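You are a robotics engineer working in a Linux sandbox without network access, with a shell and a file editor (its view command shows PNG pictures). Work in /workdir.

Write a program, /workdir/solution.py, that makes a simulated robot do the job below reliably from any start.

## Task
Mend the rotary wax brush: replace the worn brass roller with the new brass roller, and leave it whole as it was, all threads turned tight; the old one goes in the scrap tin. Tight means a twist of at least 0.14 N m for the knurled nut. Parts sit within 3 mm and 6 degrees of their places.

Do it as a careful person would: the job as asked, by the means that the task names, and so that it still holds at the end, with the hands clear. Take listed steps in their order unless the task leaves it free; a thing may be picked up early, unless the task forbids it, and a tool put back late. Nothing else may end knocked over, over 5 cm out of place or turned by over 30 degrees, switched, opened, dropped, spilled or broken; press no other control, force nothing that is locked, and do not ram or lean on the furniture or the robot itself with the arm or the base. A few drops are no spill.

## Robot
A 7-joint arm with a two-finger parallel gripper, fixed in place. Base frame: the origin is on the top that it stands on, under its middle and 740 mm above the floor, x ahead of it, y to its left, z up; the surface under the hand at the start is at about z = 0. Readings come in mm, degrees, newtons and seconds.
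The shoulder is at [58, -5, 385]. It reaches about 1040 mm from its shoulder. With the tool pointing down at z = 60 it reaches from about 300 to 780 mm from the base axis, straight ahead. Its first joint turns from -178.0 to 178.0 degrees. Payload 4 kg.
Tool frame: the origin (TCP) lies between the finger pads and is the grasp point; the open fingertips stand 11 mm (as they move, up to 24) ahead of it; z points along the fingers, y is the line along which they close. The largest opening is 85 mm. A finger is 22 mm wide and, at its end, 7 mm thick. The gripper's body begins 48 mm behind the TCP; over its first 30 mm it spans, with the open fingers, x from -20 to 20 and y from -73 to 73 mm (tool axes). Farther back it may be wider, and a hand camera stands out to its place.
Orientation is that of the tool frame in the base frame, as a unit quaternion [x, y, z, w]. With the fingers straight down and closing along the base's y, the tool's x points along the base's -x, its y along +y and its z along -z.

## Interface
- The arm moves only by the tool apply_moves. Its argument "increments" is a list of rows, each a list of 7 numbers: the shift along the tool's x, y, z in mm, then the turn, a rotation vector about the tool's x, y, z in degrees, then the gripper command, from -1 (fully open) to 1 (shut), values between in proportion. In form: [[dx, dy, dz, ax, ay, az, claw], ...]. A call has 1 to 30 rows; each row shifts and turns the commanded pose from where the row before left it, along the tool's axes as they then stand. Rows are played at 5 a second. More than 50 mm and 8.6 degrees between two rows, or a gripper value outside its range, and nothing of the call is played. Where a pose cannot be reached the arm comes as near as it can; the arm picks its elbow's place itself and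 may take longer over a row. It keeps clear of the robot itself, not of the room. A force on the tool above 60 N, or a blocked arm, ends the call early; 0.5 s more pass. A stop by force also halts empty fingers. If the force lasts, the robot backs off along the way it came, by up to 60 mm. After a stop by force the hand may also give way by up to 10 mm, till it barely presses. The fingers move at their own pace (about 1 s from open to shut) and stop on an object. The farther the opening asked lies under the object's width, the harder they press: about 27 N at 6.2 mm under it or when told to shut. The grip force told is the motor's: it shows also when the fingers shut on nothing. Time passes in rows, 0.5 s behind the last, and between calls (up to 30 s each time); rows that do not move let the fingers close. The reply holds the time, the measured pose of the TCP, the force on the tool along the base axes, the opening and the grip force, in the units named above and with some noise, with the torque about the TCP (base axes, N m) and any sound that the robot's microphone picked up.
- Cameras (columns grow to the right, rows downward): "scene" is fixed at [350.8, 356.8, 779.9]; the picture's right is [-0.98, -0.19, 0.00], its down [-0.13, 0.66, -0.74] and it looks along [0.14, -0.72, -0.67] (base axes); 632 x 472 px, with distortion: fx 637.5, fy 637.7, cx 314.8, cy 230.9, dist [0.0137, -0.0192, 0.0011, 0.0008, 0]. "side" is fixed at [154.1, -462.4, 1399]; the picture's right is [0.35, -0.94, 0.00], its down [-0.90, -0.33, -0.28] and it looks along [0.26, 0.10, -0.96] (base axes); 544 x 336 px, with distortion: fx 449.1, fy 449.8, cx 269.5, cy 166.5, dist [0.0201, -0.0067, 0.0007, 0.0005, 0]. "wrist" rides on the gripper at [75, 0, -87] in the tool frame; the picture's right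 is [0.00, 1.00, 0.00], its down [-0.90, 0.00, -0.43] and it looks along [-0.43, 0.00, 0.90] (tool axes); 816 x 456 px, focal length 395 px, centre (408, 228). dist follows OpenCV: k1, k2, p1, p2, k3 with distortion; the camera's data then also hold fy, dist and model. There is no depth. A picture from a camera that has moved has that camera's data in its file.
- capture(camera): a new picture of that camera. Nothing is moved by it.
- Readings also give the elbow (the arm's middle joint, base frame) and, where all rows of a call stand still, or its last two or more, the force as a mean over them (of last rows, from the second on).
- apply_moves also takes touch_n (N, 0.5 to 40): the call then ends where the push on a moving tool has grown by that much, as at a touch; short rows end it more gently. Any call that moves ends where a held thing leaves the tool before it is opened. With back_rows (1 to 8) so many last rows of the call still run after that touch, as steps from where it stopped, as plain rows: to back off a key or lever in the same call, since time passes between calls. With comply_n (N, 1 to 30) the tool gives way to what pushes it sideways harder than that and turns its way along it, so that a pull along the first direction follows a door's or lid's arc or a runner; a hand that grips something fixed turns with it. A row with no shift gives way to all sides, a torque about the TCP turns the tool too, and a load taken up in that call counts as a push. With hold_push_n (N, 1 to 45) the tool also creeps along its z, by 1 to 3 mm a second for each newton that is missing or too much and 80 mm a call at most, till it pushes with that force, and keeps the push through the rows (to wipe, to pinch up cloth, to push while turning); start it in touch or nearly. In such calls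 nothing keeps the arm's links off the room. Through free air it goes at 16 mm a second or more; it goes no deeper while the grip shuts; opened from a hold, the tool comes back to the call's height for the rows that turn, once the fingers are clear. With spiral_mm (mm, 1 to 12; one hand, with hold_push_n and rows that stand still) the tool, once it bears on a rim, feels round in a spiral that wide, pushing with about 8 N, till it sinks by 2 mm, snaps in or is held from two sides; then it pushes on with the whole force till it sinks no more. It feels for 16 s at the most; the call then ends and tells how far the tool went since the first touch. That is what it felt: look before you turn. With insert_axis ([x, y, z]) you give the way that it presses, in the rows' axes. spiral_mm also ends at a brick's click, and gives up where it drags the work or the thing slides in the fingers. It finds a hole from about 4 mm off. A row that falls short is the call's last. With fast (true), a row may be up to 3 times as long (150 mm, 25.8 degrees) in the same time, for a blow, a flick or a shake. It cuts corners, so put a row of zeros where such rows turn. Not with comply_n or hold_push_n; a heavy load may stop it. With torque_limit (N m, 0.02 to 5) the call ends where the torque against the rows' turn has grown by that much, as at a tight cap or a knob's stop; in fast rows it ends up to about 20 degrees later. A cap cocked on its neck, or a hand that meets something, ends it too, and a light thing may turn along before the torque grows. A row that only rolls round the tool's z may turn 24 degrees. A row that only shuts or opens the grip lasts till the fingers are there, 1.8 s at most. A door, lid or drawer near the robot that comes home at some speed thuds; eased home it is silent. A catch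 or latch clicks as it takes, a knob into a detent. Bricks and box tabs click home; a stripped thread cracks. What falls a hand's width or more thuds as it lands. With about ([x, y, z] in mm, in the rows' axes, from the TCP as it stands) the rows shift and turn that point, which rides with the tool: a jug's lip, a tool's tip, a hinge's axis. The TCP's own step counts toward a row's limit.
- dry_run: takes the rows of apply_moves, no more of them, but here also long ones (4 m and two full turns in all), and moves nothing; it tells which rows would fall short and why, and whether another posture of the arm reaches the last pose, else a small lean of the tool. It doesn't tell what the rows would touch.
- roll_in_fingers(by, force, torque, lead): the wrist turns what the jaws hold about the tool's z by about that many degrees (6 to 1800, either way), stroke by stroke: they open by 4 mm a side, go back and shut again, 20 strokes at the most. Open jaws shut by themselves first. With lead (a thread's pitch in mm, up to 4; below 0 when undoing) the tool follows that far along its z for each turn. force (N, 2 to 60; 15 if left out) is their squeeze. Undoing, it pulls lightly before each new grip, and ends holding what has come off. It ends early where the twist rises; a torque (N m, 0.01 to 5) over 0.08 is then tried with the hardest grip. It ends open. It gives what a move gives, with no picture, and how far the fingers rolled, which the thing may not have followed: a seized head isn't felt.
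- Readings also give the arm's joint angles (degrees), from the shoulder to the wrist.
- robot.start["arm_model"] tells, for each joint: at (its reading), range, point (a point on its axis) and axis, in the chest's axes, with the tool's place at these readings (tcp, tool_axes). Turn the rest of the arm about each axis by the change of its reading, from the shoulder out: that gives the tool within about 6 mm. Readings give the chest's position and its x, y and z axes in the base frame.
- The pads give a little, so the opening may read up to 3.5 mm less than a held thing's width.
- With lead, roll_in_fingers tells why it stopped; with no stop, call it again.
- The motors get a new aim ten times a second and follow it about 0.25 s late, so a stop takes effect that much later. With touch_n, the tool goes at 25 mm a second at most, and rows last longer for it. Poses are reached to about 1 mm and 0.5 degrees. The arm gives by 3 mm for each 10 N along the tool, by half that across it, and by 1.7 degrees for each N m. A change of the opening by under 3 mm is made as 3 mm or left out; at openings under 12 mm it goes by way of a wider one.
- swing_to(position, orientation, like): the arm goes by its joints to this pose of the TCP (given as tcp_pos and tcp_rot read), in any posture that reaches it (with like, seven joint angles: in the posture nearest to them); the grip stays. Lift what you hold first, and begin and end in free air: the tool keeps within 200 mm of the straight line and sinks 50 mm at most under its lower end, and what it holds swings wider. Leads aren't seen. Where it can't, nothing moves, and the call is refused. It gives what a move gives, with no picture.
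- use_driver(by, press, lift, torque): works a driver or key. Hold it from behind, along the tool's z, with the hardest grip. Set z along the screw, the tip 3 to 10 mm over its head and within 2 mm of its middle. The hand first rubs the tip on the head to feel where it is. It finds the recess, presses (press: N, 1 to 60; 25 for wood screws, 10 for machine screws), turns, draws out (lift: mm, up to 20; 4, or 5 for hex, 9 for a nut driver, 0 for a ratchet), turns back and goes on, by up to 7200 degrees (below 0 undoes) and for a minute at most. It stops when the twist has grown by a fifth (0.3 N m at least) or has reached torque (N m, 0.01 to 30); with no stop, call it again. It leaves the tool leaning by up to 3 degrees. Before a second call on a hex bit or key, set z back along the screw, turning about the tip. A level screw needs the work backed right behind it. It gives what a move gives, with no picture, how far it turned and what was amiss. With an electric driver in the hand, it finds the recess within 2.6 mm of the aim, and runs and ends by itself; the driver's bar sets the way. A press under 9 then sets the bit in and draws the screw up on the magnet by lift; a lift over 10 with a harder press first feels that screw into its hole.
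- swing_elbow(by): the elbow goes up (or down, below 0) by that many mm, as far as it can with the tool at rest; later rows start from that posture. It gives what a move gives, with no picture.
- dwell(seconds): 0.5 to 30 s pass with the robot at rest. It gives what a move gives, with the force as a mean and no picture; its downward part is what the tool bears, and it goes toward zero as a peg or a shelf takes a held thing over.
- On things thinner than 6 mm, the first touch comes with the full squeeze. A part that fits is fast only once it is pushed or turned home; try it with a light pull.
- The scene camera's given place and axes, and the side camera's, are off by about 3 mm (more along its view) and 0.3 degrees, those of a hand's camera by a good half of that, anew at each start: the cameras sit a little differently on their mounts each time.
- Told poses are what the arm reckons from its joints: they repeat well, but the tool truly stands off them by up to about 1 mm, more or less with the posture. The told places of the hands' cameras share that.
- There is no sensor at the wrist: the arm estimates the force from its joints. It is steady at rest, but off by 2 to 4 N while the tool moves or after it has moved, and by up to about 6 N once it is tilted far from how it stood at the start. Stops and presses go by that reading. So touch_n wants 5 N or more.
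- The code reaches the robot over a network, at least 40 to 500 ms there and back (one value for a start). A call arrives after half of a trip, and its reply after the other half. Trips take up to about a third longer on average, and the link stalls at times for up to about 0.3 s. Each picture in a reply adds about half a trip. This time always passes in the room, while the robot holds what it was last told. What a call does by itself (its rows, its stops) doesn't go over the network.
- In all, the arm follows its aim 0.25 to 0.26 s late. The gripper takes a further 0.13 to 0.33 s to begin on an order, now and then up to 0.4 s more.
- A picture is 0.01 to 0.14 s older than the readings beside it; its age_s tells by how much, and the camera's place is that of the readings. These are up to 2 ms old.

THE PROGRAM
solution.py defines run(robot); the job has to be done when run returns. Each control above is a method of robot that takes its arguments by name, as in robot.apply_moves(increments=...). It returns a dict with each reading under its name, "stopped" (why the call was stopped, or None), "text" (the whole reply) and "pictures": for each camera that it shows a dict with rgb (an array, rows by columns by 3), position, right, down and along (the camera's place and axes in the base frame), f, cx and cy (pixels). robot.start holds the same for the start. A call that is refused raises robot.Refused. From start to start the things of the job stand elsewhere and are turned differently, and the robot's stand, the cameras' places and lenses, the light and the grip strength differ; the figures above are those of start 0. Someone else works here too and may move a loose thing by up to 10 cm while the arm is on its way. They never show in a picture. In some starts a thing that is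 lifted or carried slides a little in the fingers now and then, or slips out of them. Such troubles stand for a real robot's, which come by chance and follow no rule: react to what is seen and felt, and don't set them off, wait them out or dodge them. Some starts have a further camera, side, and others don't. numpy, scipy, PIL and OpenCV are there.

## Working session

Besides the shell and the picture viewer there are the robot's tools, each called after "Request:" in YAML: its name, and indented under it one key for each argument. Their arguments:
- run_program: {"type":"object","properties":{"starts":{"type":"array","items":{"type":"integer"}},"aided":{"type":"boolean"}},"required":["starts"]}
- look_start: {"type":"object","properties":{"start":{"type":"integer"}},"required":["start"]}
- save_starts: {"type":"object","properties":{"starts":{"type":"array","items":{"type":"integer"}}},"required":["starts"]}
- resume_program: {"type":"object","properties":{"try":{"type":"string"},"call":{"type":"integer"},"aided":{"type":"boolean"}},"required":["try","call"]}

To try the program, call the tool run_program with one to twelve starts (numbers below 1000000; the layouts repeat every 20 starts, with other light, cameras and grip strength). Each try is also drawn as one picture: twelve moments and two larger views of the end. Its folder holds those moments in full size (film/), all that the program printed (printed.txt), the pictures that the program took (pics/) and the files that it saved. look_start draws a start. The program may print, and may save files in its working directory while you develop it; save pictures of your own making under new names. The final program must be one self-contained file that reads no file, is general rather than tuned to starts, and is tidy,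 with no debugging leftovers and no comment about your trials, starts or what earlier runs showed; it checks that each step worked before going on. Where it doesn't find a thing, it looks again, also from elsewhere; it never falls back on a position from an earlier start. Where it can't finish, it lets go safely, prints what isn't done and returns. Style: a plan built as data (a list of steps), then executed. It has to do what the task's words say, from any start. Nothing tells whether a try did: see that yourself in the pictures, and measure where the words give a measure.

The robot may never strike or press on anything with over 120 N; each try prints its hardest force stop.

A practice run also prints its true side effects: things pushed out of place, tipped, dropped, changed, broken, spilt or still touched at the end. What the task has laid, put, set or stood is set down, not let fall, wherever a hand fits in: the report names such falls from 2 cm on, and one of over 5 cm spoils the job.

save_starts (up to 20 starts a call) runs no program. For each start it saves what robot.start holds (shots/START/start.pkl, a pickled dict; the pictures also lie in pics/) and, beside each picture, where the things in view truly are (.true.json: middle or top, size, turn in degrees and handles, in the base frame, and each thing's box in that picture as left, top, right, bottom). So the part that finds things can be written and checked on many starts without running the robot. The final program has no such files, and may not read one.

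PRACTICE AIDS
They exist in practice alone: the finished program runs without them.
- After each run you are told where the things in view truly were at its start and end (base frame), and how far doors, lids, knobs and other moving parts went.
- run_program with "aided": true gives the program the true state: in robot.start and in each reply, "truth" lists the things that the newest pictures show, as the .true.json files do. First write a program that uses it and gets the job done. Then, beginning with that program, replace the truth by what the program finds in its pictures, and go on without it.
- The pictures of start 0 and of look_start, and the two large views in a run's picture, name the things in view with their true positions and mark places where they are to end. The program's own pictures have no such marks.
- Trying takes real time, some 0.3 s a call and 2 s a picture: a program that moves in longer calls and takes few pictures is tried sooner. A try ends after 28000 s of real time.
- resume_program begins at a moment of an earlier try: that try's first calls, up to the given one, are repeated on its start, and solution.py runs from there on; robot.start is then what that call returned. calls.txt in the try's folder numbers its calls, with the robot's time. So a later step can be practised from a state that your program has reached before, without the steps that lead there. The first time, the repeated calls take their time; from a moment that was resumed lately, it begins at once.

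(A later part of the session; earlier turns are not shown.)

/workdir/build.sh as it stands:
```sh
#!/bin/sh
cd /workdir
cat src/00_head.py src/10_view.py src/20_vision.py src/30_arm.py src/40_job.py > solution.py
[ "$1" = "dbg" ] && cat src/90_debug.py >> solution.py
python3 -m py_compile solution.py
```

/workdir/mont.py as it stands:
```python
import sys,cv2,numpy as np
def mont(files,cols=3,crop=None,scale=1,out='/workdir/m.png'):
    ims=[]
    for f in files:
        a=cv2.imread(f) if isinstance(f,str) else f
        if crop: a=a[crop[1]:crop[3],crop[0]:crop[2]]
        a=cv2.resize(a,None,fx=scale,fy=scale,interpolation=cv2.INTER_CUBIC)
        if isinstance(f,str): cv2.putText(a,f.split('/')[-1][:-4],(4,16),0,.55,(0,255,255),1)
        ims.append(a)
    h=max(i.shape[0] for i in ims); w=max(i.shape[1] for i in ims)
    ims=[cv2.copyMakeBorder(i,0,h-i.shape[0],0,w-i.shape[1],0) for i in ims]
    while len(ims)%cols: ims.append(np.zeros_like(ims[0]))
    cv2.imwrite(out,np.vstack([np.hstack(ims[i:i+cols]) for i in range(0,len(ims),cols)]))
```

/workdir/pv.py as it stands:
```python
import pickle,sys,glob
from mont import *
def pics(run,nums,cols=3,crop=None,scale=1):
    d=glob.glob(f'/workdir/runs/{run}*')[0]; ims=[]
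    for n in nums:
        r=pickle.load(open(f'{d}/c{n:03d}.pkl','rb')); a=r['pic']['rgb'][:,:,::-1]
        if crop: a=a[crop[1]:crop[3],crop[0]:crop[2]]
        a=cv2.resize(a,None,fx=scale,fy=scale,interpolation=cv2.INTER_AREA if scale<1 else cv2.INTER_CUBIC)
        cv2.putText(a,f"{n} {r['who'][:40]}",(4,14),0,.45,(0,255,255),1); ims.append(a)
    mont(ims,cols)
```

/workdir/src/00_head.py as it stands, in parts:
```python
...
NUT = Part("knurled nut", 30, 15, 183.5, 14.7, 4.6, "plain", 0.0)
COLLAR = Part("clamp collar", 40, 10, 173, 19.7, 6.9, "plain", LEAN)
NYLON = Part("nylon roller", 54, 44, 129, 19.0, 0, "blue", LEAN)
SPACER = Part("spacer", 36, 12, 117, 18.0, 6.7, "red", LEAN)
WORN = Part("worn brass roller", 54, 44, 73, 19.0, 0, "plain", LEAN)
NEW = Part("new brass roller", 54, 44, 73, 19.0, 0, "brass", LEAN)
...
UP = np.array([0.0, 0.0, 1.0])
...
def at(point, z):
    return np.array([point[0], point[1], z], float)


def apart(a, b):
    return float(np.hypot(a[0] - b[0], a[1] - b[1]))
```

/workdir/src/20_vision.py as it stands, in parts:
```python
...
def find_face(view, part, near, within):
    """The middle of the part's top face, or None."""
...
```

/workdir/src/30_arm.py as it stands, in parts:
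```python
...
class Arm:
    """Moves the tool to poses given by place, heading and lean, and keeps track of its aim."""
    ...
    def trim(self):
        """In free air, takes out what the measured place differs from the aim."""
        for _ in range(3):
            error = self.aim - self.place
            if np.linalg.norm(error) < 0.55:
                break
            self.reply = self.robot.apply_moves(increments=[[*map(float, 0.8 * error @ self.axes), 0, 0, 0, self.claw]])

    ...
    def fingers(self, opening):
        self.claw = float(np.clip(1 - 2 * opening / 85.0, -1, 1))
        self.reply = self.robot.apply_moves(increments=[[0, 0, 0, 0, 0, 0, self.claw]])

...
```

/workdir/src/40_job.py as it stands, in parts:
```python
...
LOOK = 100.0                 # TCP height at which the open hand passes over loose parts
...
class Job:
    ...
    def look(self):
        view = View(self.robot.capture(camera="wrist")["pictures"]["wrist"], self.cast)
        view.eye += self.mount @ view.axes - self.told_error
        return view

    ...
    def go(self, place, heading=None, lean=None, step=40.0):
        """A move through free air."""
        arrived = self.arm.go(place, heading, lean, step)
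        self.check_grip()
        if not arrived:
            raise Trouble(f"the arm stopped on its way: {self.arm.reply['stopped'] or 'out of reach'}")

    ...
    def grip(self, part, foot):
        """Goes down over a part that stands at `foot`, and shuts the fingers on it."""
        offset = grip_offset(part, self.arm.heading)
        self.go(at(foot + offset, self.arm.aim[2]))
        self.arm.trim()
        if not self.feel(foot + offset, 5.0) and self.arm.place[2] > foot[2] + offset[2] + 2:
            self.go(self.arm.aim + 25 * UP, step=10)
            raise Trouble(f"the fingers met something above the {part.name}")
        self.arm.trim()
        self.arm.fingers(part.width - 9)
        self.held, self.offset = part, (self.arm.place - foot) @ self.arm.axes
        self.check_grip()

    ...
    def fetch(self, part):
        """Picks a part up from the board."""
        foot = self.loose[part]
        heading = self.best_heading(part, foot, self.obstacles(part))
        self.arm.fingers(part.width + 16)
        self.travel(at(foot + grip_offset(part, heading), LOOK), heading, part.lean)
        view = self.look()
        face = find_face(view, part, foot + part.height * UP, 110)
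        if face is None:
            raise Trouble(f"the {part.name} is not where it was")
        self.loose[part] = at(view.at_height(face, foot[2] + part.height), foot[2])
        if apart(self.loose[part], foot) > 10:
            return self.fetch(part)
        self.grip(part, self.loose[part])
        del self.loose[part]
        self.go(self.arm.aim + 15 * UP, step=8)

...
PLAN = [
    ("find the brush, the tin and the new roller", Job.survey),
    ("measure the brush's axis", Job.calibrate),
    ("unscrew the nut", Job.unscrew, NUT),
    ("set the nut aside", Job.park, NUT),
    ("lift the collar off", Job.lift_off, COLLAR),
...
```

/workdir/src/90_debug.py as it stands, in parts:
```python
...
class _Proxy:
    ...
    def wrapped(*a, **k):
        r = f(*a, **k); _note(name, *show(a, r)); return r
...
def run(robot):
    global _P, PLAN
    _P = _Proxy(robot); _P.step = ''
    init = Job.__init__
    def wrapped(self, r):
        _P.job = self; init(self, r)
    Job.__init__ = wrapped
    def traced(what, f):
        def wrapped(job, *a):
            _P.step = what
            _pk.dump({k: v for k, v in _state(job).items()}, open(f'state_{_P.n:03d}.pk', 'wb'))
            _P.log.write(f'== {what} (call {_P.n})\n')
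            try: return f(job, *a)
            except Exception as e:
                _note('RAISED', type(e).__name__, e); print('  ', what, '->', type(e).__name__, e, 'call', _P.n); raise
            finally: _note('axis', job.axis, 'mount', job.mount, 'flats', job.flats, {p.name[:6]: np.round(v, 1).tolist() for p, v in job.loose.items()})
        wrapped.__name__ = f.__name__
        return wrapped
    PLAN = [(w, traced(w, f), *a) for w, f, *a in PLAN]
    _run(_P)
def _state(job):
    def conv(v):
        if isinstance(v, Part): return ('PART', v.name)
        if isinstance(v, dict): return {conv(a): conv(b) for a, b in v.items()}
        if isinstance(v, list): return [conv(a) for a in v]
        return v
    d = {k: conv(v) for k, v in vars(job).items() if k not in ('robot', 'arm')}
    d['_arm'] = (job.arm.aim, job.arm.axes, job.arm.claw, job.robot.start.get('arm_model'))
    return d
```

View /workdir/runs/008_start6/film.png

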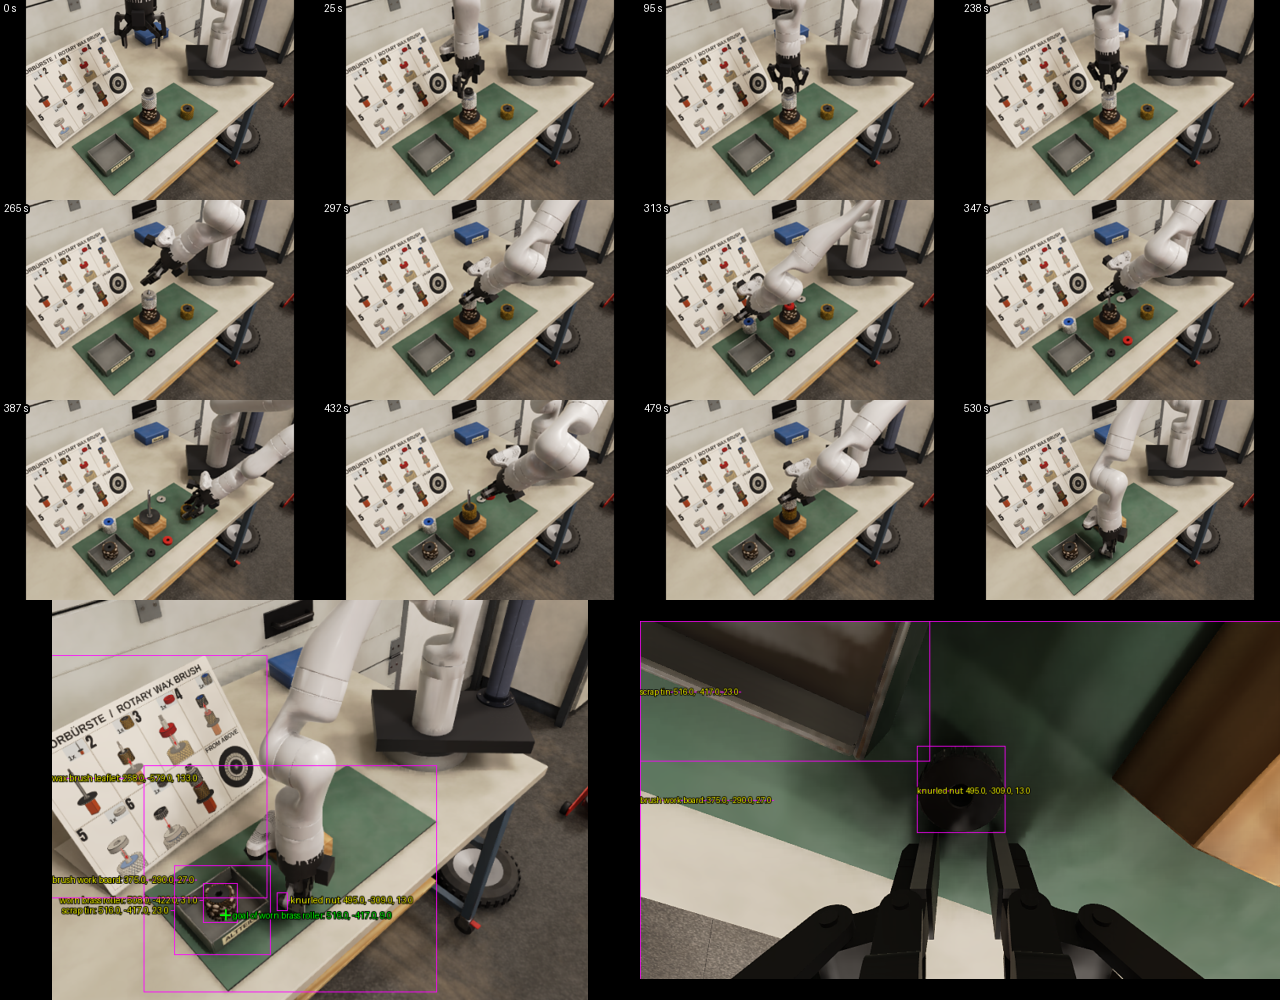

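```bash
cd /workdir && cat > lg.py <<'E'
import sys,glob,re
run=sys.argv[1]; a=int(sys.argv[2]) if len(sys.argv)>2 else 0; b=int(sys.argv[3]) if len(sys.argv)>3 else 99999
flt=sys.argv[4] if len(sys.argv)>4 else None
n=0
for l in open(glob.glob(f'/workdir/runs/{run}*')[0]+'/log.txt'):
    l=l.rstrip()
    m=re.match(r'(\d+) ',l)
    if m: n=int(m.group(1))
    if not a<=n<=b: continue
    l=l.replace("apply_moves {'increments': ","r").replace("'touch_n': ","tn").replace('}','').replace(', ',',').replace('/go/go','/go').replace('/feel/go','/feel')
    if 'capture' in l and flt!='t': l=l.split(' capture')[0]+' CAP'
    if flt and flt!='t' and not re.search(flt,l): continue
    print(l[:230])
E
python3 lg.py 008 195 230
```

```text
195 t491.0 fetch/grip/trim r1 p[224.3,-244.3,99.7] F[-1.0,0.6,0.5] Mz0.2 o56.4/0.2 q[10,58,39,134,18,13,-131]
196 t494.4 fetch/grip/feel r14,tn7.0 p[223.3,-244.0,32.1] F[-0.4,0.7,1.6] Mz0.2 o56.4/0.1 q[9,70,35,130,14,6,-133]
197 t495.2 fetch/grip/trim r1 p[224.7,-244.1,32.1] F[-0.5,0.3,1.4] Mz0.22 o56.4/0.1 q[9,70,35,130,14,6,-133]
198 t496.0 fetch/grip/trim r1 p[223.3,-244.1,31.1] F[-0.5,0.4,0.8] Mz0.21 o56.4/0.0 q[9,70,35,130,14,6,-133]
199 t496.8 fetch/grip/trim r1 p[224.6,-243.0,32.2] F[-0.2,0.4,0.7] Mz0.08 o56.4/0.0 q[9,70,35,130,14,6,-133]
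200 t499.1 fetch/grip/fingers r1 p[224.5,-243.0,32.2] F[-0.4,0.5,0.8] Mz0.26 o39.5/42.8 q[10,70,35,130,14,6,-133]
201 t500.1 fetch/go r2 p[224.1,-243.2,47.1] F[-0.1,0.3,0.3] Mz0.04 o39.5/42.4 q[10,67,36,131,14,7,-132]
   # axis [375.29,-289.83,0.0] mount [-1.38,-1.02,-0.5] flats 16.34 {'knurle': [503.4,-278.7,5.0],'worn b': [509.0,-421.7,9.0]
== fit the collar (call 201)
202 fit/see_held/look CAP
   # find_face clamp collar near [219.65,-248.69,29.9] -> [0.79,0.08,1.79]
203 t502.1 fit/travel/go r6 p[224.5,-243.0,262.2] F[-0.5,1.3,0.6] Mz0.15 o39.5/42.6 q[19,28,49,131,28,43,-125]
204 t503.8 fit/travel swing_elbow {'by': 300 p[225.3,-243.3,262.2] F[-1.0,1.0,1.2] Mz0.18 o39.5/42.6 q[2,23,25,130,38,50,-138] ['out of reach,approached as far as the arm can: row 1']
205 t505.4 fit/travel/go r4 p[378.8,-284.0,261.6] F[-0.2,0.4,0.1] Mz0.16 o39.5/42.7 q[-3,37,21,100,29,62,-126]
206 t506.2 fit/travel/go r1 p[378.7,-284.0,233.5] F[-0.8,0.0,0.6] Mz0.19 o39.5/42.6 q[-3,40,21,102,29,58,-128]
207 fit/see_held/look CAP
   # find_face clamp collar near [375.04,-289.41,218.09] -> [-0.61,0.04,0.97]
208 t507.2 fit/go r1 p[378.9,-284.1,227.0] F[-0.1,-0.1,0.5] Mz0.2 o39.5/42.6 q[-3,41,21,102,29,58,-129]
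209 t508.0 fit/trim r1 p[379.2,-284.1,227.1] F[-0.3,0.0,0.5] Mz0.23 o39.5/42.3 q[-3,41,21,102,29,58,-129]
210 t508.9 fit/trim r1 p[379.8,-284.9,227.4] F[-0.4,0.4,-0.2] Mz0.11 o39.5/42.8 q[-3,41,21,102,29,58,-128]
211 t511.1 fit/feel r8,tn9.0 p[379.9,-285.2,204.6] F[-1.0,2.0,0.5] Mz0.37 o39.5/42.6 q[-3,44,21,102,28,55,-130]
212 t513.2 fit/feel r6,tn7.0 p[380.2,-284.8,200.0] F[-1.6,1.5,1.4] Mz0.23 o39.5/42.6 q[-3,44,21,102,28,54,-130] ['stopped in row 6: TOUCH']
213 t514.6 fit/let_go/fingers r1 p[380.2,-284.7,200.0] F[-1.6,1.2,0.5] Mz0.25 o56.4/0.0 q[-3,44,21,102,28,54,-130]
214 t515.6 fit/go r2 p[379.6,-284.7,225.0] F[-0.7,2.3,-0.4] Mz0.12 o56.4/0.0 q[-2,41,22,102,28,57,-129]
215 fit/look CAP
   # axis [375.29,-289.83,0.0] mount [-1.38,-1.02,-0.5] flats 16.34 {'knurle': [503.4,-278.7,5.0],'worn b': [509.0,-421.7,9.0]
== pick up the nut (call 215)
216 t517.0 fetch/fingers r1 p[379.5,-284.8,224.6] F[-0.7,2.3,-0.2] Mz0.11 o46.3/0.1 q[-2,41,22,102,28,57,-129]
217 t518.0 fetch/travel/go r1 p[379.0,-285.0,261.9] F[-1.2,1.0,0.3] Mz0.22 o46.3/0.1 q[-2,37,22,101,28,61,-126]
218 t520.4 fetch/travel/go r9 p[502.9,-278.6,262.2] F[0.1,0.3,0.9] Mz-0.05 o46.3/0.1 q[-33,36,-1,83,1,61,-78]
219 t522.1 fetch/travel/go r5 p[503.5,-278.8,100.1] F[-0.3,1.6,1.1] Mz-0.04 o46.3/0.1 q[-33,50,-1,90,1,39,-78]
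220 fetch/look CAP
   # find_face knurled nut near [503.37,-278.7,20.0] -> [0.1,0.43,-2.89]
221 t523.2 fetch/grip/go r1 p[503.8,-278.8,100.6] F[-0.2,1.5,1.3] Mz-0.05 o46.3/0.1 q[-33,50,-1,90,1,39,-78]
222 t524.0 fetch/grip/trim r1 p[502.7,-280.0,100.7] F[-0.2,1.5,1.1] Mz-0.04 o46.3/0.2 q[-33,50,-1,90,1,39,-78]
223 t524.8 fetch/grip/trim r1 p[502.6,-279.8,99.4] F[-0.2,1.2,1.2] Mz0.0 o46.3/0.0 q[-33,50,-1,90,1,39,-78]
224 t525.6 fetch/grip/trim r1 p[502.6,-279.8,99.5] F[-0.3,1.4,1.2] Mz0.0 o46.3/0.1 q[-33,50,-1,90,1,39,-78]
225 t529.0 fetch/grip/feel r14,tn7.0 p[503.0,-279.3,31.4] F[-0.2,1.3,1.5] Mz0.09 o46.3/0.1 q[-33,58,-1,90,0,32,-78]
226 t530.4 fetch/grip/fingers r1 p[504.0,-279.4,31.3] F[-0.4,1.3,1.0] Mz-0.05 o20.3/0.1 q[-33,58,-1,90,0,32,-78]
   # RAISED Lost the knurled nut has left the fingers
   # axis [375.29,-289.83,0.0] mount [-1.38,-1.02,-0.5] flats 16.34 {'knurle': [503.1,-279.5,5.0],'worn b': [509.0,-421.7,9.0]
```

```bash
cd /workdir && python3 lg.py 008 0 230 t | grep -E "capture" | sed -E 's/ (new|spacer|nylon|collar|worn|handle|tin)\([^)]*\)//g' | tail -22; python3 lg.py 008 0 195 'roll|TOUCH|fingers|find_|hexa|==|dwell|out of' | cut -c1-200
```

```text
64 park/see_held/look capture wrist nut(502,-279,13,-116,0) tin(516,-417,23,1
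75 lift_off/look capture wrist nut(502,-279,13,-116,0)
83 park/see_held/look capture wrist nut(502,-279,13,-116,0) tin(516,-417,23,13
94 lift_off/look capture wrist nut(502,-279,13,-116,0)
104 scrap/look capture wrist nut(502,-279,13,-116,0)
115 fetch/look capture wrist nut(502,-279,13,-116,0)
122 fit/see_held/look capture wrist nut(502,-279,13,-116,0) tin(516,-417,23,135
126 fit/see_held/look capture wrist nut(502,-279,13,-116,0) tin(516,-417,23,135
135 fit/look capture wrist nut(502,-279,13,-116,0)
140 fetch/look capture wrist nut(502,-279,13,-116,0)
149 fit/see_held/look capture wrist nut(502,-279,13,-116,0) tin(516,-417,23,135,
153 fit/see_held/look capture wrist nut(502,-279,13,-116,0) tin(516,-417,23,135
160 fit/look capture wrist nut(502,-279,13,-116,0)
165 fetch/look capture wrist nut(502,-279,13,-116,0)
173 fit/see_held/look capture wrist nut(502,-279,13,-116,0) handle(375,-290,102,135
177 fit/see_held/look capture wrist nut(502,-279,13,-116,0) tin(516,-417,23,13
186 fit/look capture wrist nut(502,-279,13,-116,0)
191 fetch/look capture wrist nut(502,-279,13,-116,0)
202 fit/see_held/look capture wrist nut(502,-279,13,-116,0) tin(516,-417,23,13
207 fit/see_held/look capture wrist nut(502,-279,13,-116,0) tin(516,-417,23,1
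215 fit/look capture wrist nut(502,-279,13,-116,0)
220 fetch/look capture wrist nut(502,-279,13,-116,0)
== find the brush,the tin and the new roller (call 0)
1 t1.3 survey/fingers r1 p[371.2,-307.5,375.1] F[0.1,0.1,0.0] Mz0.01 o85.3/0.0 q[-42,19,4,89,-1,72,-134]
   # find_face knurled nut near [372.0,-288.0,198.5] -> [3.84,-2.73,7.74]
   # find_tin [513.02,-417.7,40.0] 135.0
   # find_face new brass roller near [268.95,-185.64,49.0] -> [39.59,42.74,-4.09]
== measure the brush's axis (call 4)
   # find_face knurled nut near [375.02,-291.7,198.5] -> [1.12,0.86,1.11]
   # find_face knurled nut near [375.85,-291.39,198.5] -> [0.58,0.38,0.9]
   # find_face knurled nut near [376.11,-291.62,198.5] -> [-1.3,4.06,-1.11]
   # find_face knurled nut near [374.44,-288.34,198.5] -> [-1.55,-1.1,-1.1]
== unscrew the nut (call 12)
13 t29.6 unscrew/fingers r1 p[374.3,-287.8,209.4] F[-0.6,0.0,1.1] Mz-0.14 o46.3/0.1 q[-24,32,27,107,-19,46,23]
17 t95.0 unscrew/roll roll_in_fingers {'by': -1800,'force': 30,'torque': 0.8,'lead': -1.25 p[374.8,-289.2,212.0] F[0.3,0.1,1.1] Mz0.01 o44.5/0.0 q[-77,43,-55,105,43,55,175] ['fingers rolled: -750.0','
19 t166.7 unscrew/roll roll_in_fingers {'by': -1800,'force': 30,'torque': 0.8,'lead': -1.25 p[374.8,-289.1,215.0] F[0.0,0.6,0.5] Mz0.01 o44.5/0.0 q[-78,43,-56,105,43,56,175] ['fingers rolled: -720.0',
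23 t238.4 unscrew/roll roll_in_fingers {'by': -1800,'force': 30,'torque': 0.8,'lead': -1.25 p[375.2,-289.5,222.8] F[0.0,0.6,0.5] Mz-0.07 o29.9/43.7 q[-81,45,-62,104,46,60,172] ['fingers rolled: -720.0
== set the nut aside (call 24)
   # find_face knurled nut near [374.99,-288.96,301.99] -> [1.39,-0.13,-3.12]
   # find_face new brass roller near [309.43,-143.88,49.0] -> [1.11,1.35,-0.12]
27 t242.5 park/set_down/travel swing_elbow {'by': 300 p[375.3,-288.9,312.6] F[-0.6,0.3,0.8] Mz0.01 o29.9/43.9 q[-86,42,-74,97,42,74,175] ['out of reach,approached as far as the arm can: row 1']
33 t258.9 park/set_down/let_go/fingers r1 p[502.6,-278.2,32.0] F[-0.3,0.8,0.9] Mz-0.01 o46.3/0.1 q[-31,58,2,90,-3,32,-75]
== lift the collar off (call 34)
35 t261.5 lift_off/fingers r1 p[502.9,-278.0,101.1] F[-0.6,0.0,0.5] Mz-0.21 o56.4/0.1 q[-31,50,2,91,-2,39,-76]
43 t271.4 lift_off/grip/fingers r1 p[378.1,-283.5,200.1] F[-0.9,0.3,2.0] Mz0.18 o39.5/42.8 q[5,40,28,116,40,37,-128]
== set the collar aside (call 44)
   # find_face clamp collar near [376.39,-289.35,296.2] -> [0.68,-0.48,-0.37]
   # find_face new brass roller near [310.53,-142.58,49.0] -> None
   # find_face knurled nut near [502.57,-275.69,20.0] -> None
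50 t283.4 park/set_down/feel r6,tn6.0 p[224.9,-243.6,32.5] F[-1.1,0.9,2.3] Mz0.39 o39.5/42.9 q[8,69,33,131,32,6,-152] ['stopped in row 6: TOUCH']
51 t284.6 park/set_down/let_go/fingers r1 p[223.7,-243.3,32.5] F[-0.9,0.6,1.6] Mz0.34 o56.4/0.1 q[9,69,34,131,32,6,-152]
== lift the nylon roller off (call 52)
53 t287.2 lift_off/fingers r1 p[222.9,-242.0,100.1] F[-0.7,0.5,0.6] Mz0.07 o70.5/0.1 q[8,56,35,134,33,15,-146]
   # hexagon_turn 16.34 0.48
61 t296.9 lift_off/grip/fingers r1 p[375.7,-289.5,169.3] F[-0.8,0.1,2.0] Mz0.32 o53.6/43.4 q[2,49,29,104,22,48,-126]
== set the nylon roller aside (call 62)
   # find_face nylon roller near [376.19,-289.05,315.9] -> [0.51,-0.15,-0.18]
   # find_face new brass roller near [310.53,-142.58,49.0] -> None
   # find_face knurled nut near [502.57,-275.69,20.0] -> [0.34,-3.05,1.49]
   # find_face clamp collar near [219.73,-247.41,15.0] -> [4.41,-2.28,8.75]
69 t311.6 park/set_down/let_go/fingers r1 p[388.7,-444.8,45.2] F[-1.2,0.8,1.6] Mz0.38 o70.5/0.1 q[-16,69,29,84,20,39,-117]
== lift the spacer off (call 70)
71 t314.0 lift_off/fingers r1 p[389.0,-444.8,100.4] F[-1.3,1.1,0.8] Mz0.07 o52.5/0.1 q[-16,63,30,86,20,42,-114]
80 t325.5 lift_off/grip/fingers r1 p[379.5,-284.5,144.4] F[-0.6,1.0,1.3] Mz0.38 o35.9/43.1 q[2,52,29,104,20,45,-127]
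== set the spacer aside (call 81)
   # find_face spacer near [375.95,-289.9,296.5] -> [0.36,0.41,-3.27]
   # find_face new brass roller near [310.53,-142.58,49.0] -> None
   # find_face knurled nut near [503.37,-278.7,20.0] -> None
   # find_face clamp collar near [220.84,-248.79,15.0] -> [2.88,-0.57,6.74]
   # find_face nylon roller near [389.43,-445.4,49.0] -> [0.18,-1.24,-4.74]
88 t340.1 park/set_down/let_go/fingers r1 p[449.5,-215.2,32.9] F[-0.9,1.3,0.9] Mz0.32 o52.5/0.1 q[8,69,25,89,13,49,-134]
== lift the worn roller off (call 89)
90 t342.9 lift_off/fingers r1 p[449.8,-214.6,100.6] F[-0.3,0.3,1.5] Mz0.16 o70.5/0.0 q[8,60,26,91,14,54,-131]
101 t357.1 lift_off/grip/fingers r1 p[375.8,-289.9,113.6] F[-1.3,1.9,0.7] Mz0.11 o53.6/43.5 q[2,56,30,104,19,41,-128]
== put the worn roller in the tin (call 102)
   # find_tin [509.02,-421.7,40.0] 135.0
108 t372.7 scrap/set_down/feel r6,tn6.0 p[509.1,-422.4,49.5] F[-0.9,0.5,2.1] Mz0.32 o53.6/42.8 q[-14,76,28,59,13,59,-114] ['stopped in row 6: TOUCH']
109 t374.1 scrap/set_down/let_go/fingers r1 p[508.8,-421.6,49.6] F[-0.8,0.2,1.7] Mz0.26 o70.5/0.0 q[-14,76,28,59,13,59,-114]
== pick up the new roller (call 110)
111 t376.1 fetch/fingers r1 p[509.4,-421.6,99.7] F[-0.4,0.7,0.4] Mz-0.06 o70.5/0.0 q[-13,71,28,60,14,63,-112]
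   # find_face new brass roller near [310.53,-142.58,49.0] -> [-0.38,1.59,-0.51]
120 t389.4 fetch/grip/fingers r1 p[310.2,-140.8,45.4] F[-0.9,0.8,1.8] Mz0.12 o53.6/42.0 q[38,68,36,134,38,4,-155]
== fit the new roller (call 121)
   # find_face new brass roller near [309.86,-141.2,63.6] -> [0.21,0.06,-0.6]
   # hexagon_turn 24.69 0.63
   # find_face new brass roller near [375.63,-289.42,251.5] -> [0.29,0.31,-0.52]
   # hexagon_turn 16.97 0.64
133 t411.7 fit/let_go/fingers r1 p[374.7,-289.7,113.4] F[-1.3,1.1,1.2] Mz0.31 o70.7/0.0 q[-7,65,37,80,-6,71,-131]
== pick up the spacer (call 135)
136 t415.3 fetch/fingers r1 p[373.9,-290.1,226.2] F[-0.8,1.6,0.6] Mz0.13 o52.8/0.0 q[-5,55,41,80,-2,82,-128]
   # find_face spacer near [446.0,-219.12,17.0] -> [-0.04,-1.05,-0.54]
147 t428.4 fetch/grip/fingers r1 p[451.1,-216.8,32.3] F[-1.5,1.4,1.3] Mz0.34 o35.6/35.7 q[8,72,31,82,0,57,-130]
== fit the spacer (call 148)
   # find_face spacer near [445.87,-219.57,32.0] -> [0.28,-0.91,-2.42]
   # find_face spacer near [376.05,-290.38,219.78] -> [0.4,-0.38,0.11]
158 t444.4 fit/let_go/fingers r1 p[380.8,-284.1,144.7] F[-0.3,0.2,1.4] Mz0.19 o52.8/0.1 q[4,56,36,97,7,53,-121]
== pick up the nylon roller (call 160)
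161 t447.8 fetch/fingers r1 p[381.5,-284.5,226.3] F[-0.9,1.4,-0.1] Mz0.02 o70.7/0.0 q[5,48,38,95,10,62,-119]
   # find_face nylon roller near [389.5,-444.67,49.0] -> [-0.82,-0.45,-0.71]
171 t461.5 fetch/grip/fingers r1 p[388.8,-445.2,45.9] F[-1.0,0.1,3.2] Mz0.16 o53.6/42.8 q[-16,73,35,76,6,49,-113]
== fit the nylon roller (call 172)
   # find_face nylon roller near [388.89,-444.82,63.3] -> [0.41,-0.15,-0.38]
   # hexagon_turn 14.18 0.62
   # find_face nylon roller near [376.1,-290.37,251.2] -> [-0.0,0.04,-0.25]
   # hexagon_turn 16.57 0.44
184 t480.9 fit/let_go/fingers r1 p[375.3,-289.2,169.9] F[-0.8,-0.8,1.6] Mz0.33 o70.5/0.1 q[4,53,37,99,10,53,-120]
== pick up the collar (call 186)
187 t483.7 fetch/fingers r1 p[376.1,-288.5,225.4] F[-0.8,1.1,-0.1] Mz-0.06 o56.4/0.1 q[6,47,39,98,11,59,-117]
   # find_face clamp collar near [221.11,-248.73,15.0] -> [-0.96,0.29,3.8]
```

```bash
cd /workdir && python3 -c "
from pv import *
import glob
n=[int(f[-7:-4]) for f in sorted(glob.glob('runs/008*/c*.pkl'))]; print(n)
pics('008',n[-15:],3,scale=.62)"
```

```text
[4, 6, 8, 10, 12, 26, 39, 46, 57, 64, 75, 83, 94, 104, 115, 122, 126, 135, 140, 149, 153, 160, 165, 173, 177, 186, 191, 202, 207, 215, 220]
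```

View /workdir/m.png

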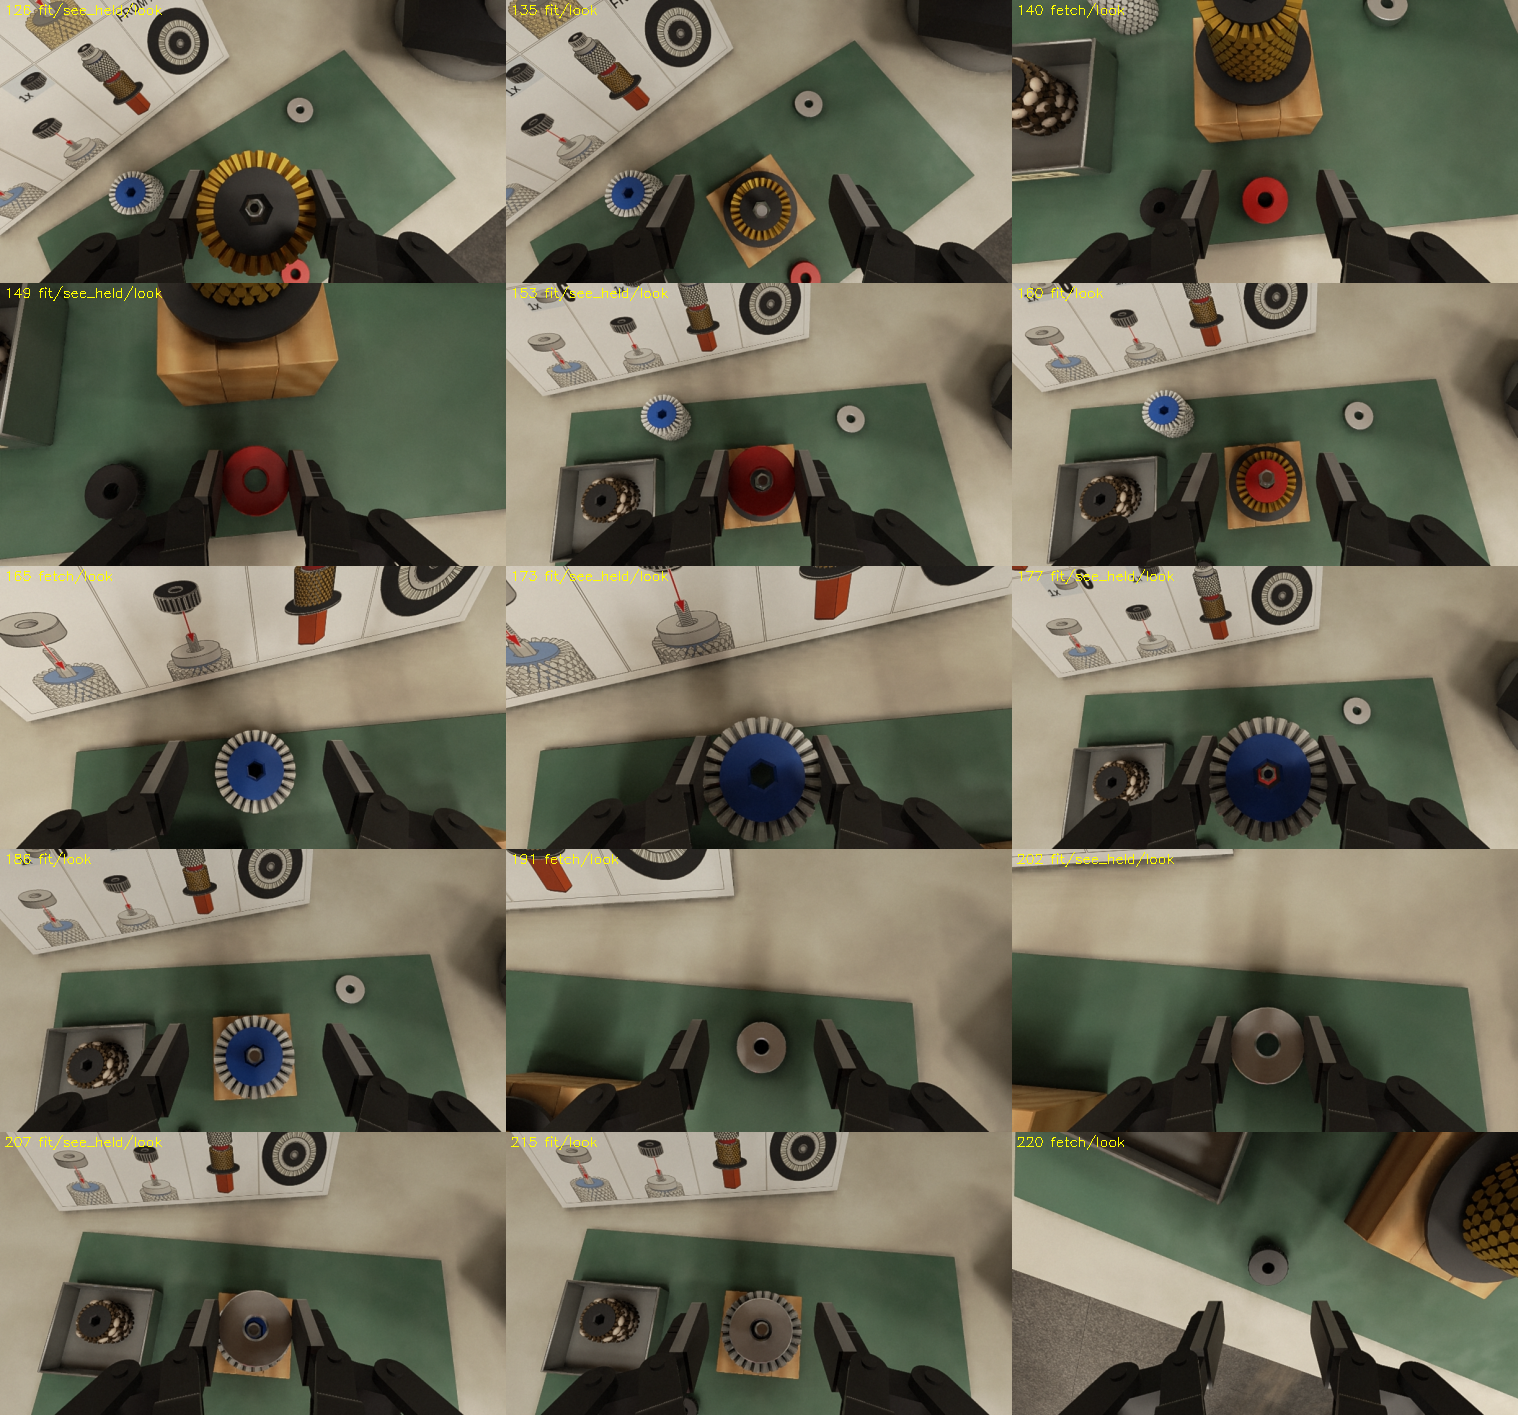

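```bash
cd /workdir; python3 lg.py 008 0 195 'feel|roll' | cut -c1-330 | sed -E 's/ q\[[^]]*\]//'; python3 lg.py 008 0 195 'trim' | wc -l
```

```text
== find the brush,the tin and the new roller (call 0)
   # find_face new brass roller near [268.95,-185.64,49.0] -> [39.59,42.74,-4.09]
17 t95.0 unscrew/roll roll_in_fingers {'by': -1800,'force': 30,'torque': 0.8,'lead': -1.25 p[374.8,-289.2,212.0] F[0.3,0.1,1.1] Mz0.01 o44.5/0.0 ['fingers rolled: -750.0','strokes: 5']
19 t166.7 unscrew/roll roll_in_fingers {'by': -1800,'force': 30,'torque': 0.8,'lead': -1.25 p[374.8,-289.1,215.0] F[0.0,0.6,0.5] Mz0.01 o44.5/0.0 ['fingers rolled: -720.0','strokes: 5']
23 t238.4 unscrew/roll roll_in_fingers {'by': -1800,'force': 30,'torque': 0.8,'lead': -1.25 p[375.2,-289.5,222.8] F[0.0,0.6,0.5] Mz-0.07 o29.9/43.7 ['fingers rolled: -720.0','strokes: 5','stopped: it ha
   # find_face new brass roller near [309.43,-143.88,49.0] -> [1.11,1.35,-0.12]
31 t255.7 park/set_down/feel r11,tn7.0 p[502.7,-278.3,40.7] F[0.3,0.6,1.4] Mz0.1 o29.9/43.9
32 t257.5 park/set_down/feel r6,tn6.0 p[502.5,-278.2,32.0] F[-0.3,0.7,0.6] Mz-0.01 o29.9/43.7
42 t269.5 lift_off/grip/feel r6,tn7.0 p[377.5,-283.9,200.1] F[-0.6,0.2,1.9] Mz0.22 o56.4/0.0
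44 t273.4 lift_off/feel r7,tn25.0 p[379.4,-283.6,232.2] F[-1.4,-0.2,1.3] Mz0.03 o39.5/42.8
   # find_face new brass roller near [310.53,-142.58,49.0] -> None
49 t281.4 park/set_down/feel r11,tn7.0 p[223.7,-243.2,39.3] F[-1.2,0.9,1.3] Mz0.35 o39.5/43.0
50 t283.4 park/set_down/feel r6,tn6.0 p[224.9,-243.6,32.5] F[-1.1,0.9,2.3] Mz0.39 o39.5/42.9 ['stopped in row 6: TOUCH']
== lift the nylon roller off (call 52)
60 t294.8 lift_off/grip/feel r6,tn7.0 p[375.7,-289.6,169.0] F[-0.8,0.2,1.7] Mz0.32 o70.5/0.0
62 t300.7 lift_off/feel r16,tn25.0 p[376.2,-289.2,244.7] F[-0.3,-0.3,-0.3] Mz-0.03 o53.6/43.1
== set the nylon roller aside (call 62)
   # find_face nylon roller near [376.19,-289.05,315.9] -> [0.51,-0.15,-0.18]
   # find_face new brass roller near [310.53,-142.58,49.0] -> None
67 t308.1 park/set_down/feel r11,tn7.0 p[388.8,-444.8,51.3] F[-1.8,1.0,1.6] Mz0.41 o53.6/42.9
68 t309.9 park/set_down/feel r6,tn6.0 p[388.7,-444.9,45.2] F[-2.4,2.0,6.4] Mz0.38 o53.6/42.6
78 t322.7 lift_off/grip/feel r10,tn7.0 p[380.1,-283.8,144.0] F[0.0,1.0,2.0] Mz0.3 o52.5/0.0
81 t329.7 lift_off/feel r18,tn25.0 p[379.4,-284.6,231.5] F[-1.9,0.3,0.6] Mz0.11 o35.9/42.9
   # find_face new brass roller near [310.53,-142.58,49.0] -> None
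   # find_face nylon roller near [389.43,-445.4,49.0] -> [0.18,-1.24,-4.74]
86 t337.1 park/set_down/feel r11,tn7.0 p[449.0,-215.0,42.0] F[-1.2,1.6,0.8] Mz0.43 o35.9/43.0
87 t338.9 park/set_down/feel r6,tn6.0 p[449.5,-215.2,33.0] F[-1.0,1.3,0.9] Mz0.31 o35.9/43.0
== lift the worn roller off (call 89)
97 t352.6 lift_off/grip/feel r16,tn7.0 p[375.0,-290.0,112.2] F[-1.3,1.9,0.9] Mz0.3 o70.5/0.0
102 t363.1 lift_off/feel r27,tn25.0 p[375.1,-289.3,243.9] F[-0.6,0.0,-0.3] Mz0.16 o53.6/43.0
== put the worn roller in the tin (call 102)
107 t370.6 scrap/set_down/feel r11,tn7.0 p[508.3,-422.3,54.7] F[-0.7,0.5,0.7] Mz0.17 o53.6/42.3
108 t372.7 scrap/set_down/feel r6,tn6.0 p[509.1,-422.4,49.5] F[-0.9,0.5,2.1] Mz0.32 o53.6/42.8 ['stopped in row 6: TOUCH']
== pick up the new roller (call 110)
   # find_face new brass roller near [310.53,-142.58,49.0] -> [-0.38,1.59,-0.51]
118 t386.5 fetch/grip/feel r11,tn7.0 p[309.8,-140.9,45.7] F[-1.1,0.9,1.6] Mz0.25 o70.5/0.0
== fit the new roller (call 121)
   # find_face new brass roller near [309.86,-141.2,63.6] -> [0.21,0.06,-0.6]
   # find_face new brass roller near [375.63,-289.42,251.5] -> [0.29,0.31,-0.52]
130 t405.3 fit/feel r30,tn9.0 p[374.0,-289.5,152.4] F[0.8,2.1,0.8] Mz0.43 o53.6/42.8
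131 t408.1 fit/feel r11,tn9.0 p[374.8,-289.7,119.9] F[2.0,1.6,1.5] Mz0.24 o53.6/42.2
132 t409.9 fit/feel r6,tn7.0 p[374.8,-289.7,113.5] F[1.3,1.6,5.4] Mz0.3 o53.6/42.6
145 t426.2 fetch/grip/feel r14,tn7.0 p[450.1,-215.7,32.3] F[-1.3,1.8,1.3] Mz0.41 o52.8/0.1
156 t441.4 fit/feel r27,tn9.0 p[380.4,-285.1,153.5] F[-1.4,-0.1,1.1] Mz0.24 o35.6/35.6
157 t443.2 fit/feel r6,tn7.0 p[380.9,-285.0,144.7] F[-0.7,0.2,1.4] Mz0.34 o35.6/35.4
== pick up the nylon roller (call 160)
   # find_face nylon roller near [389.5,-444.67,49.0] -> [-0.82,-0.45,-0.71]
169 t458.8 fetch/grip/feel r11,tn7.0 p[388.6,-445.1,45.7] F[-1.2,-0.1,0.5] Mz0.27 o70.7/0.2
== fit the nylon roller (call 172)
   # find_face nylon roller near [388.89,-444.82,63.3] -> [0.41,-0.15,-0.38]
   # find_face nylon roller near [376.1,-290.37,251.2] -> [-0.0,0.04,-0.25]
182 t477.3 fit/feel r23,tn9.0 p[375.8,-289.0,176.0] F[-1.4,-1.0,0.5] Mz0.31 o53.6/42.2
183 t479.1 fit/feel r6,tn7.0 p[375.4,-289.0,169.9] F[-1.1,-2.2,6.1] Mz0.31 o53.6/43.0
29
```

```bash
cd /workdir && python3 - <<'E'
p='src/90_debug.py'; s=open(p).read()
s=s.replace('''    def wrapped(self, r):
        _P.job = self; init(self, r)
''','''    def wrapped(self, r):
        _P.job = self
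        if _RESUME:
            import base64
            d = _pk.loads(base64.b64decode(_RESUME)); aim, axes, claw, model = d.pop('_arm')
            r.start = dict(r.start); r.start['arm_model'] = model; r.start.setdefault('chest position', [0, 0, 384.7])
            self.robot, self.arm = r, Arm(r); self.arm.aim, self.arm.axes, self.arm.claw = aim, axes, claw
            parts = {p.name: p for p in (NUT, COLLAR, NYLON, SPACER, WORN, NEW)}
            def conv(v):
                if isinstance(v, tuple) and len(v) == 2 and isinstance(v[0], str) and v[0] == 'PART': return parts[v[1]]
                if isinstance(v, dict): return {conv(a): conv(b) for a, b in v.items()}
                if isinstance(v, list): return [conv(a) for a in v]
                return v
            for k, v in d.items(): setattr(self, k, conv(v))
            _P.n = _RESUME_N
        else: init(self, r)
''')
s=s.replace('''    PLAN = [(w, traced(w, f), *a) for w, f, *a in PLAN]
''','''    PLAN = [(w, traced(w, f), *a) for w, f, *a in PLAN]
    if _RESUME: PLAN = PLAN[[w for w, *_ in PLAN].index(_RESUME_STEP):]
''')
s=s.replace("    d['_arm'] =","    d['_step'] = _P.step\n    d['_arm'] =")
open(p,'w').write(s)
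open('build.sh','w').write('''#!/bin/sh
cd /workdir
cat src/00_head.py src/10_view.py src/20_vision.py src/30_arm.py src/4*.py > solution.py
if [ "$1" = "dbg" ]; then
  cat src/90_debug.py >> solution.py
  if [ -n "$2" ]; then python3 - "$2" "$3" "$4" >> solution.py <<'P'
import sys,glob,base64,pickle
b=open(glob.glob(f'runs/{sys.argv[1]}*')[0]+f'/state_{int(sys.argv[2]):03d}.pk','rb').read()
print(f"_RESUME={base64.b64encode(b)!r}; _RESUME_N={int(sys.argv[2])}; _RESUME_STEP={(sys.argv[3] or pickle.loads(b)['_step'])!r}")
P
  else echo "_RESUME=None" >> solution.py; fi
fi
python3 -m py_compile solution.py
''')
p='src/40_job.py'; s=open(p).read()
s=s.replace('''        self.arm.trim()
        self.arm.fingers(part.width - 9)
''','''        self.arm.trim()
        face = find_face(self.look(), part, foot + part.height * UP, 70)
        if face is not None and apart(face, foot) > 5:
            self.go(at(self.arm.aim, LOOK))
            return self.fetch(part)
        self.arm.fingers(part.width - 9)
''')
s=s.replace("        del self.loose[part]\n","        self.loose.pop(part, None)\n")
open(p,'w').write(s)
E
tail -15 runs/008_start6/calls.txt; ./build.sh dbg 008 215 "pick up the nut"
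```

```text
212 513.2 s apply_moves
213 514.6 s apply_moves
214 515.6 s apply_moves
215 515.7 s capture
216 517.0 s apply_moves
217 518.0 s apply_moves
218 520.4 s apply_moves
219 522.1 s apply_moves
220 522.2 s capture
221 523.2 s apply_moves
222 524.0 s apply_moves
223 524.8 s apply_moves
224 525.6 s apply_moves
225 529.0 s apply_moves
226 530.4 s apply_moves
```

Request:
resume_program:
  try: "008_start6"
  call: 215
  aided: true

```text
start 6: the program ran to its end; ended at 754 s after 53 calls; force stops 0; side effects: none; picture: runs/009_start6/film.png
truly, at the start (base frame, mm): new brass roller middle [310.0, -141.0, 27.0], turned 145.0 degrees; brush spacer middle [375.0, -290.0, 123.0], turned 135.0 degrees; nylon roller middle [375.0, -290.0, 151.0], turned 135.0 degrees; clamp collar middle [375.0, -290.0, 178.0], turned 135.0 degrees; knurled nut middle [375.0, -290.0, 191.0], turned 135.0 degrees; worn brass roller middle [375.0, -290.0, 95.0], turned 135.0 degrees; scrap tin top [516.0, -417.0, 9.0], turned 135.0 degrees; brush handle middle [375.0, -290.0, 102.0], turned 135.0 degrees; brush work board middle [375.0, -290.0, 27.0], turned 135.0 degrees; scrap tin middle [516.0, -417.0, 23.0], turned 135.0 degrees; wax brush leaflet middle [258.0, -579.0, 133.0], turned 144.0 degrees
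truly, at the end (base frame, mm): new brass roller middle [375.0, -290.0, 95.0], turned 77.0 degrees; brush spacer middle [375.0, -290.0, 123.0], turned 140.0 degrees; nylon roller middle [375.0, -290.0, 151.0], turned 139.0 degrees; clamp collar middle [374.0, -290.0, 178.0], turned 120.0 degrees; knurled nut middle [375.0, -290.0, 191.0], turned -83.0 degrees; worn brass roller middle [508.0, -422.0, 31.0], turned 136.0 degrees; scrap tin top [516.0, -417.0, 9.0], turned 135.0 degrees; brush handle middle [375.0, -290.0, 102.0], turned 136.0 degrees; brush work board middle [375.0, -290.0, 27.0], turned 135.0 degrees; scrap tin middle [516.0, -417.0, 23.0], turned 135.0 degrees; wax brush leaflet middle [258.0, -579.0, 133.0], turned 144.0 degrees
The brush is mended.
```

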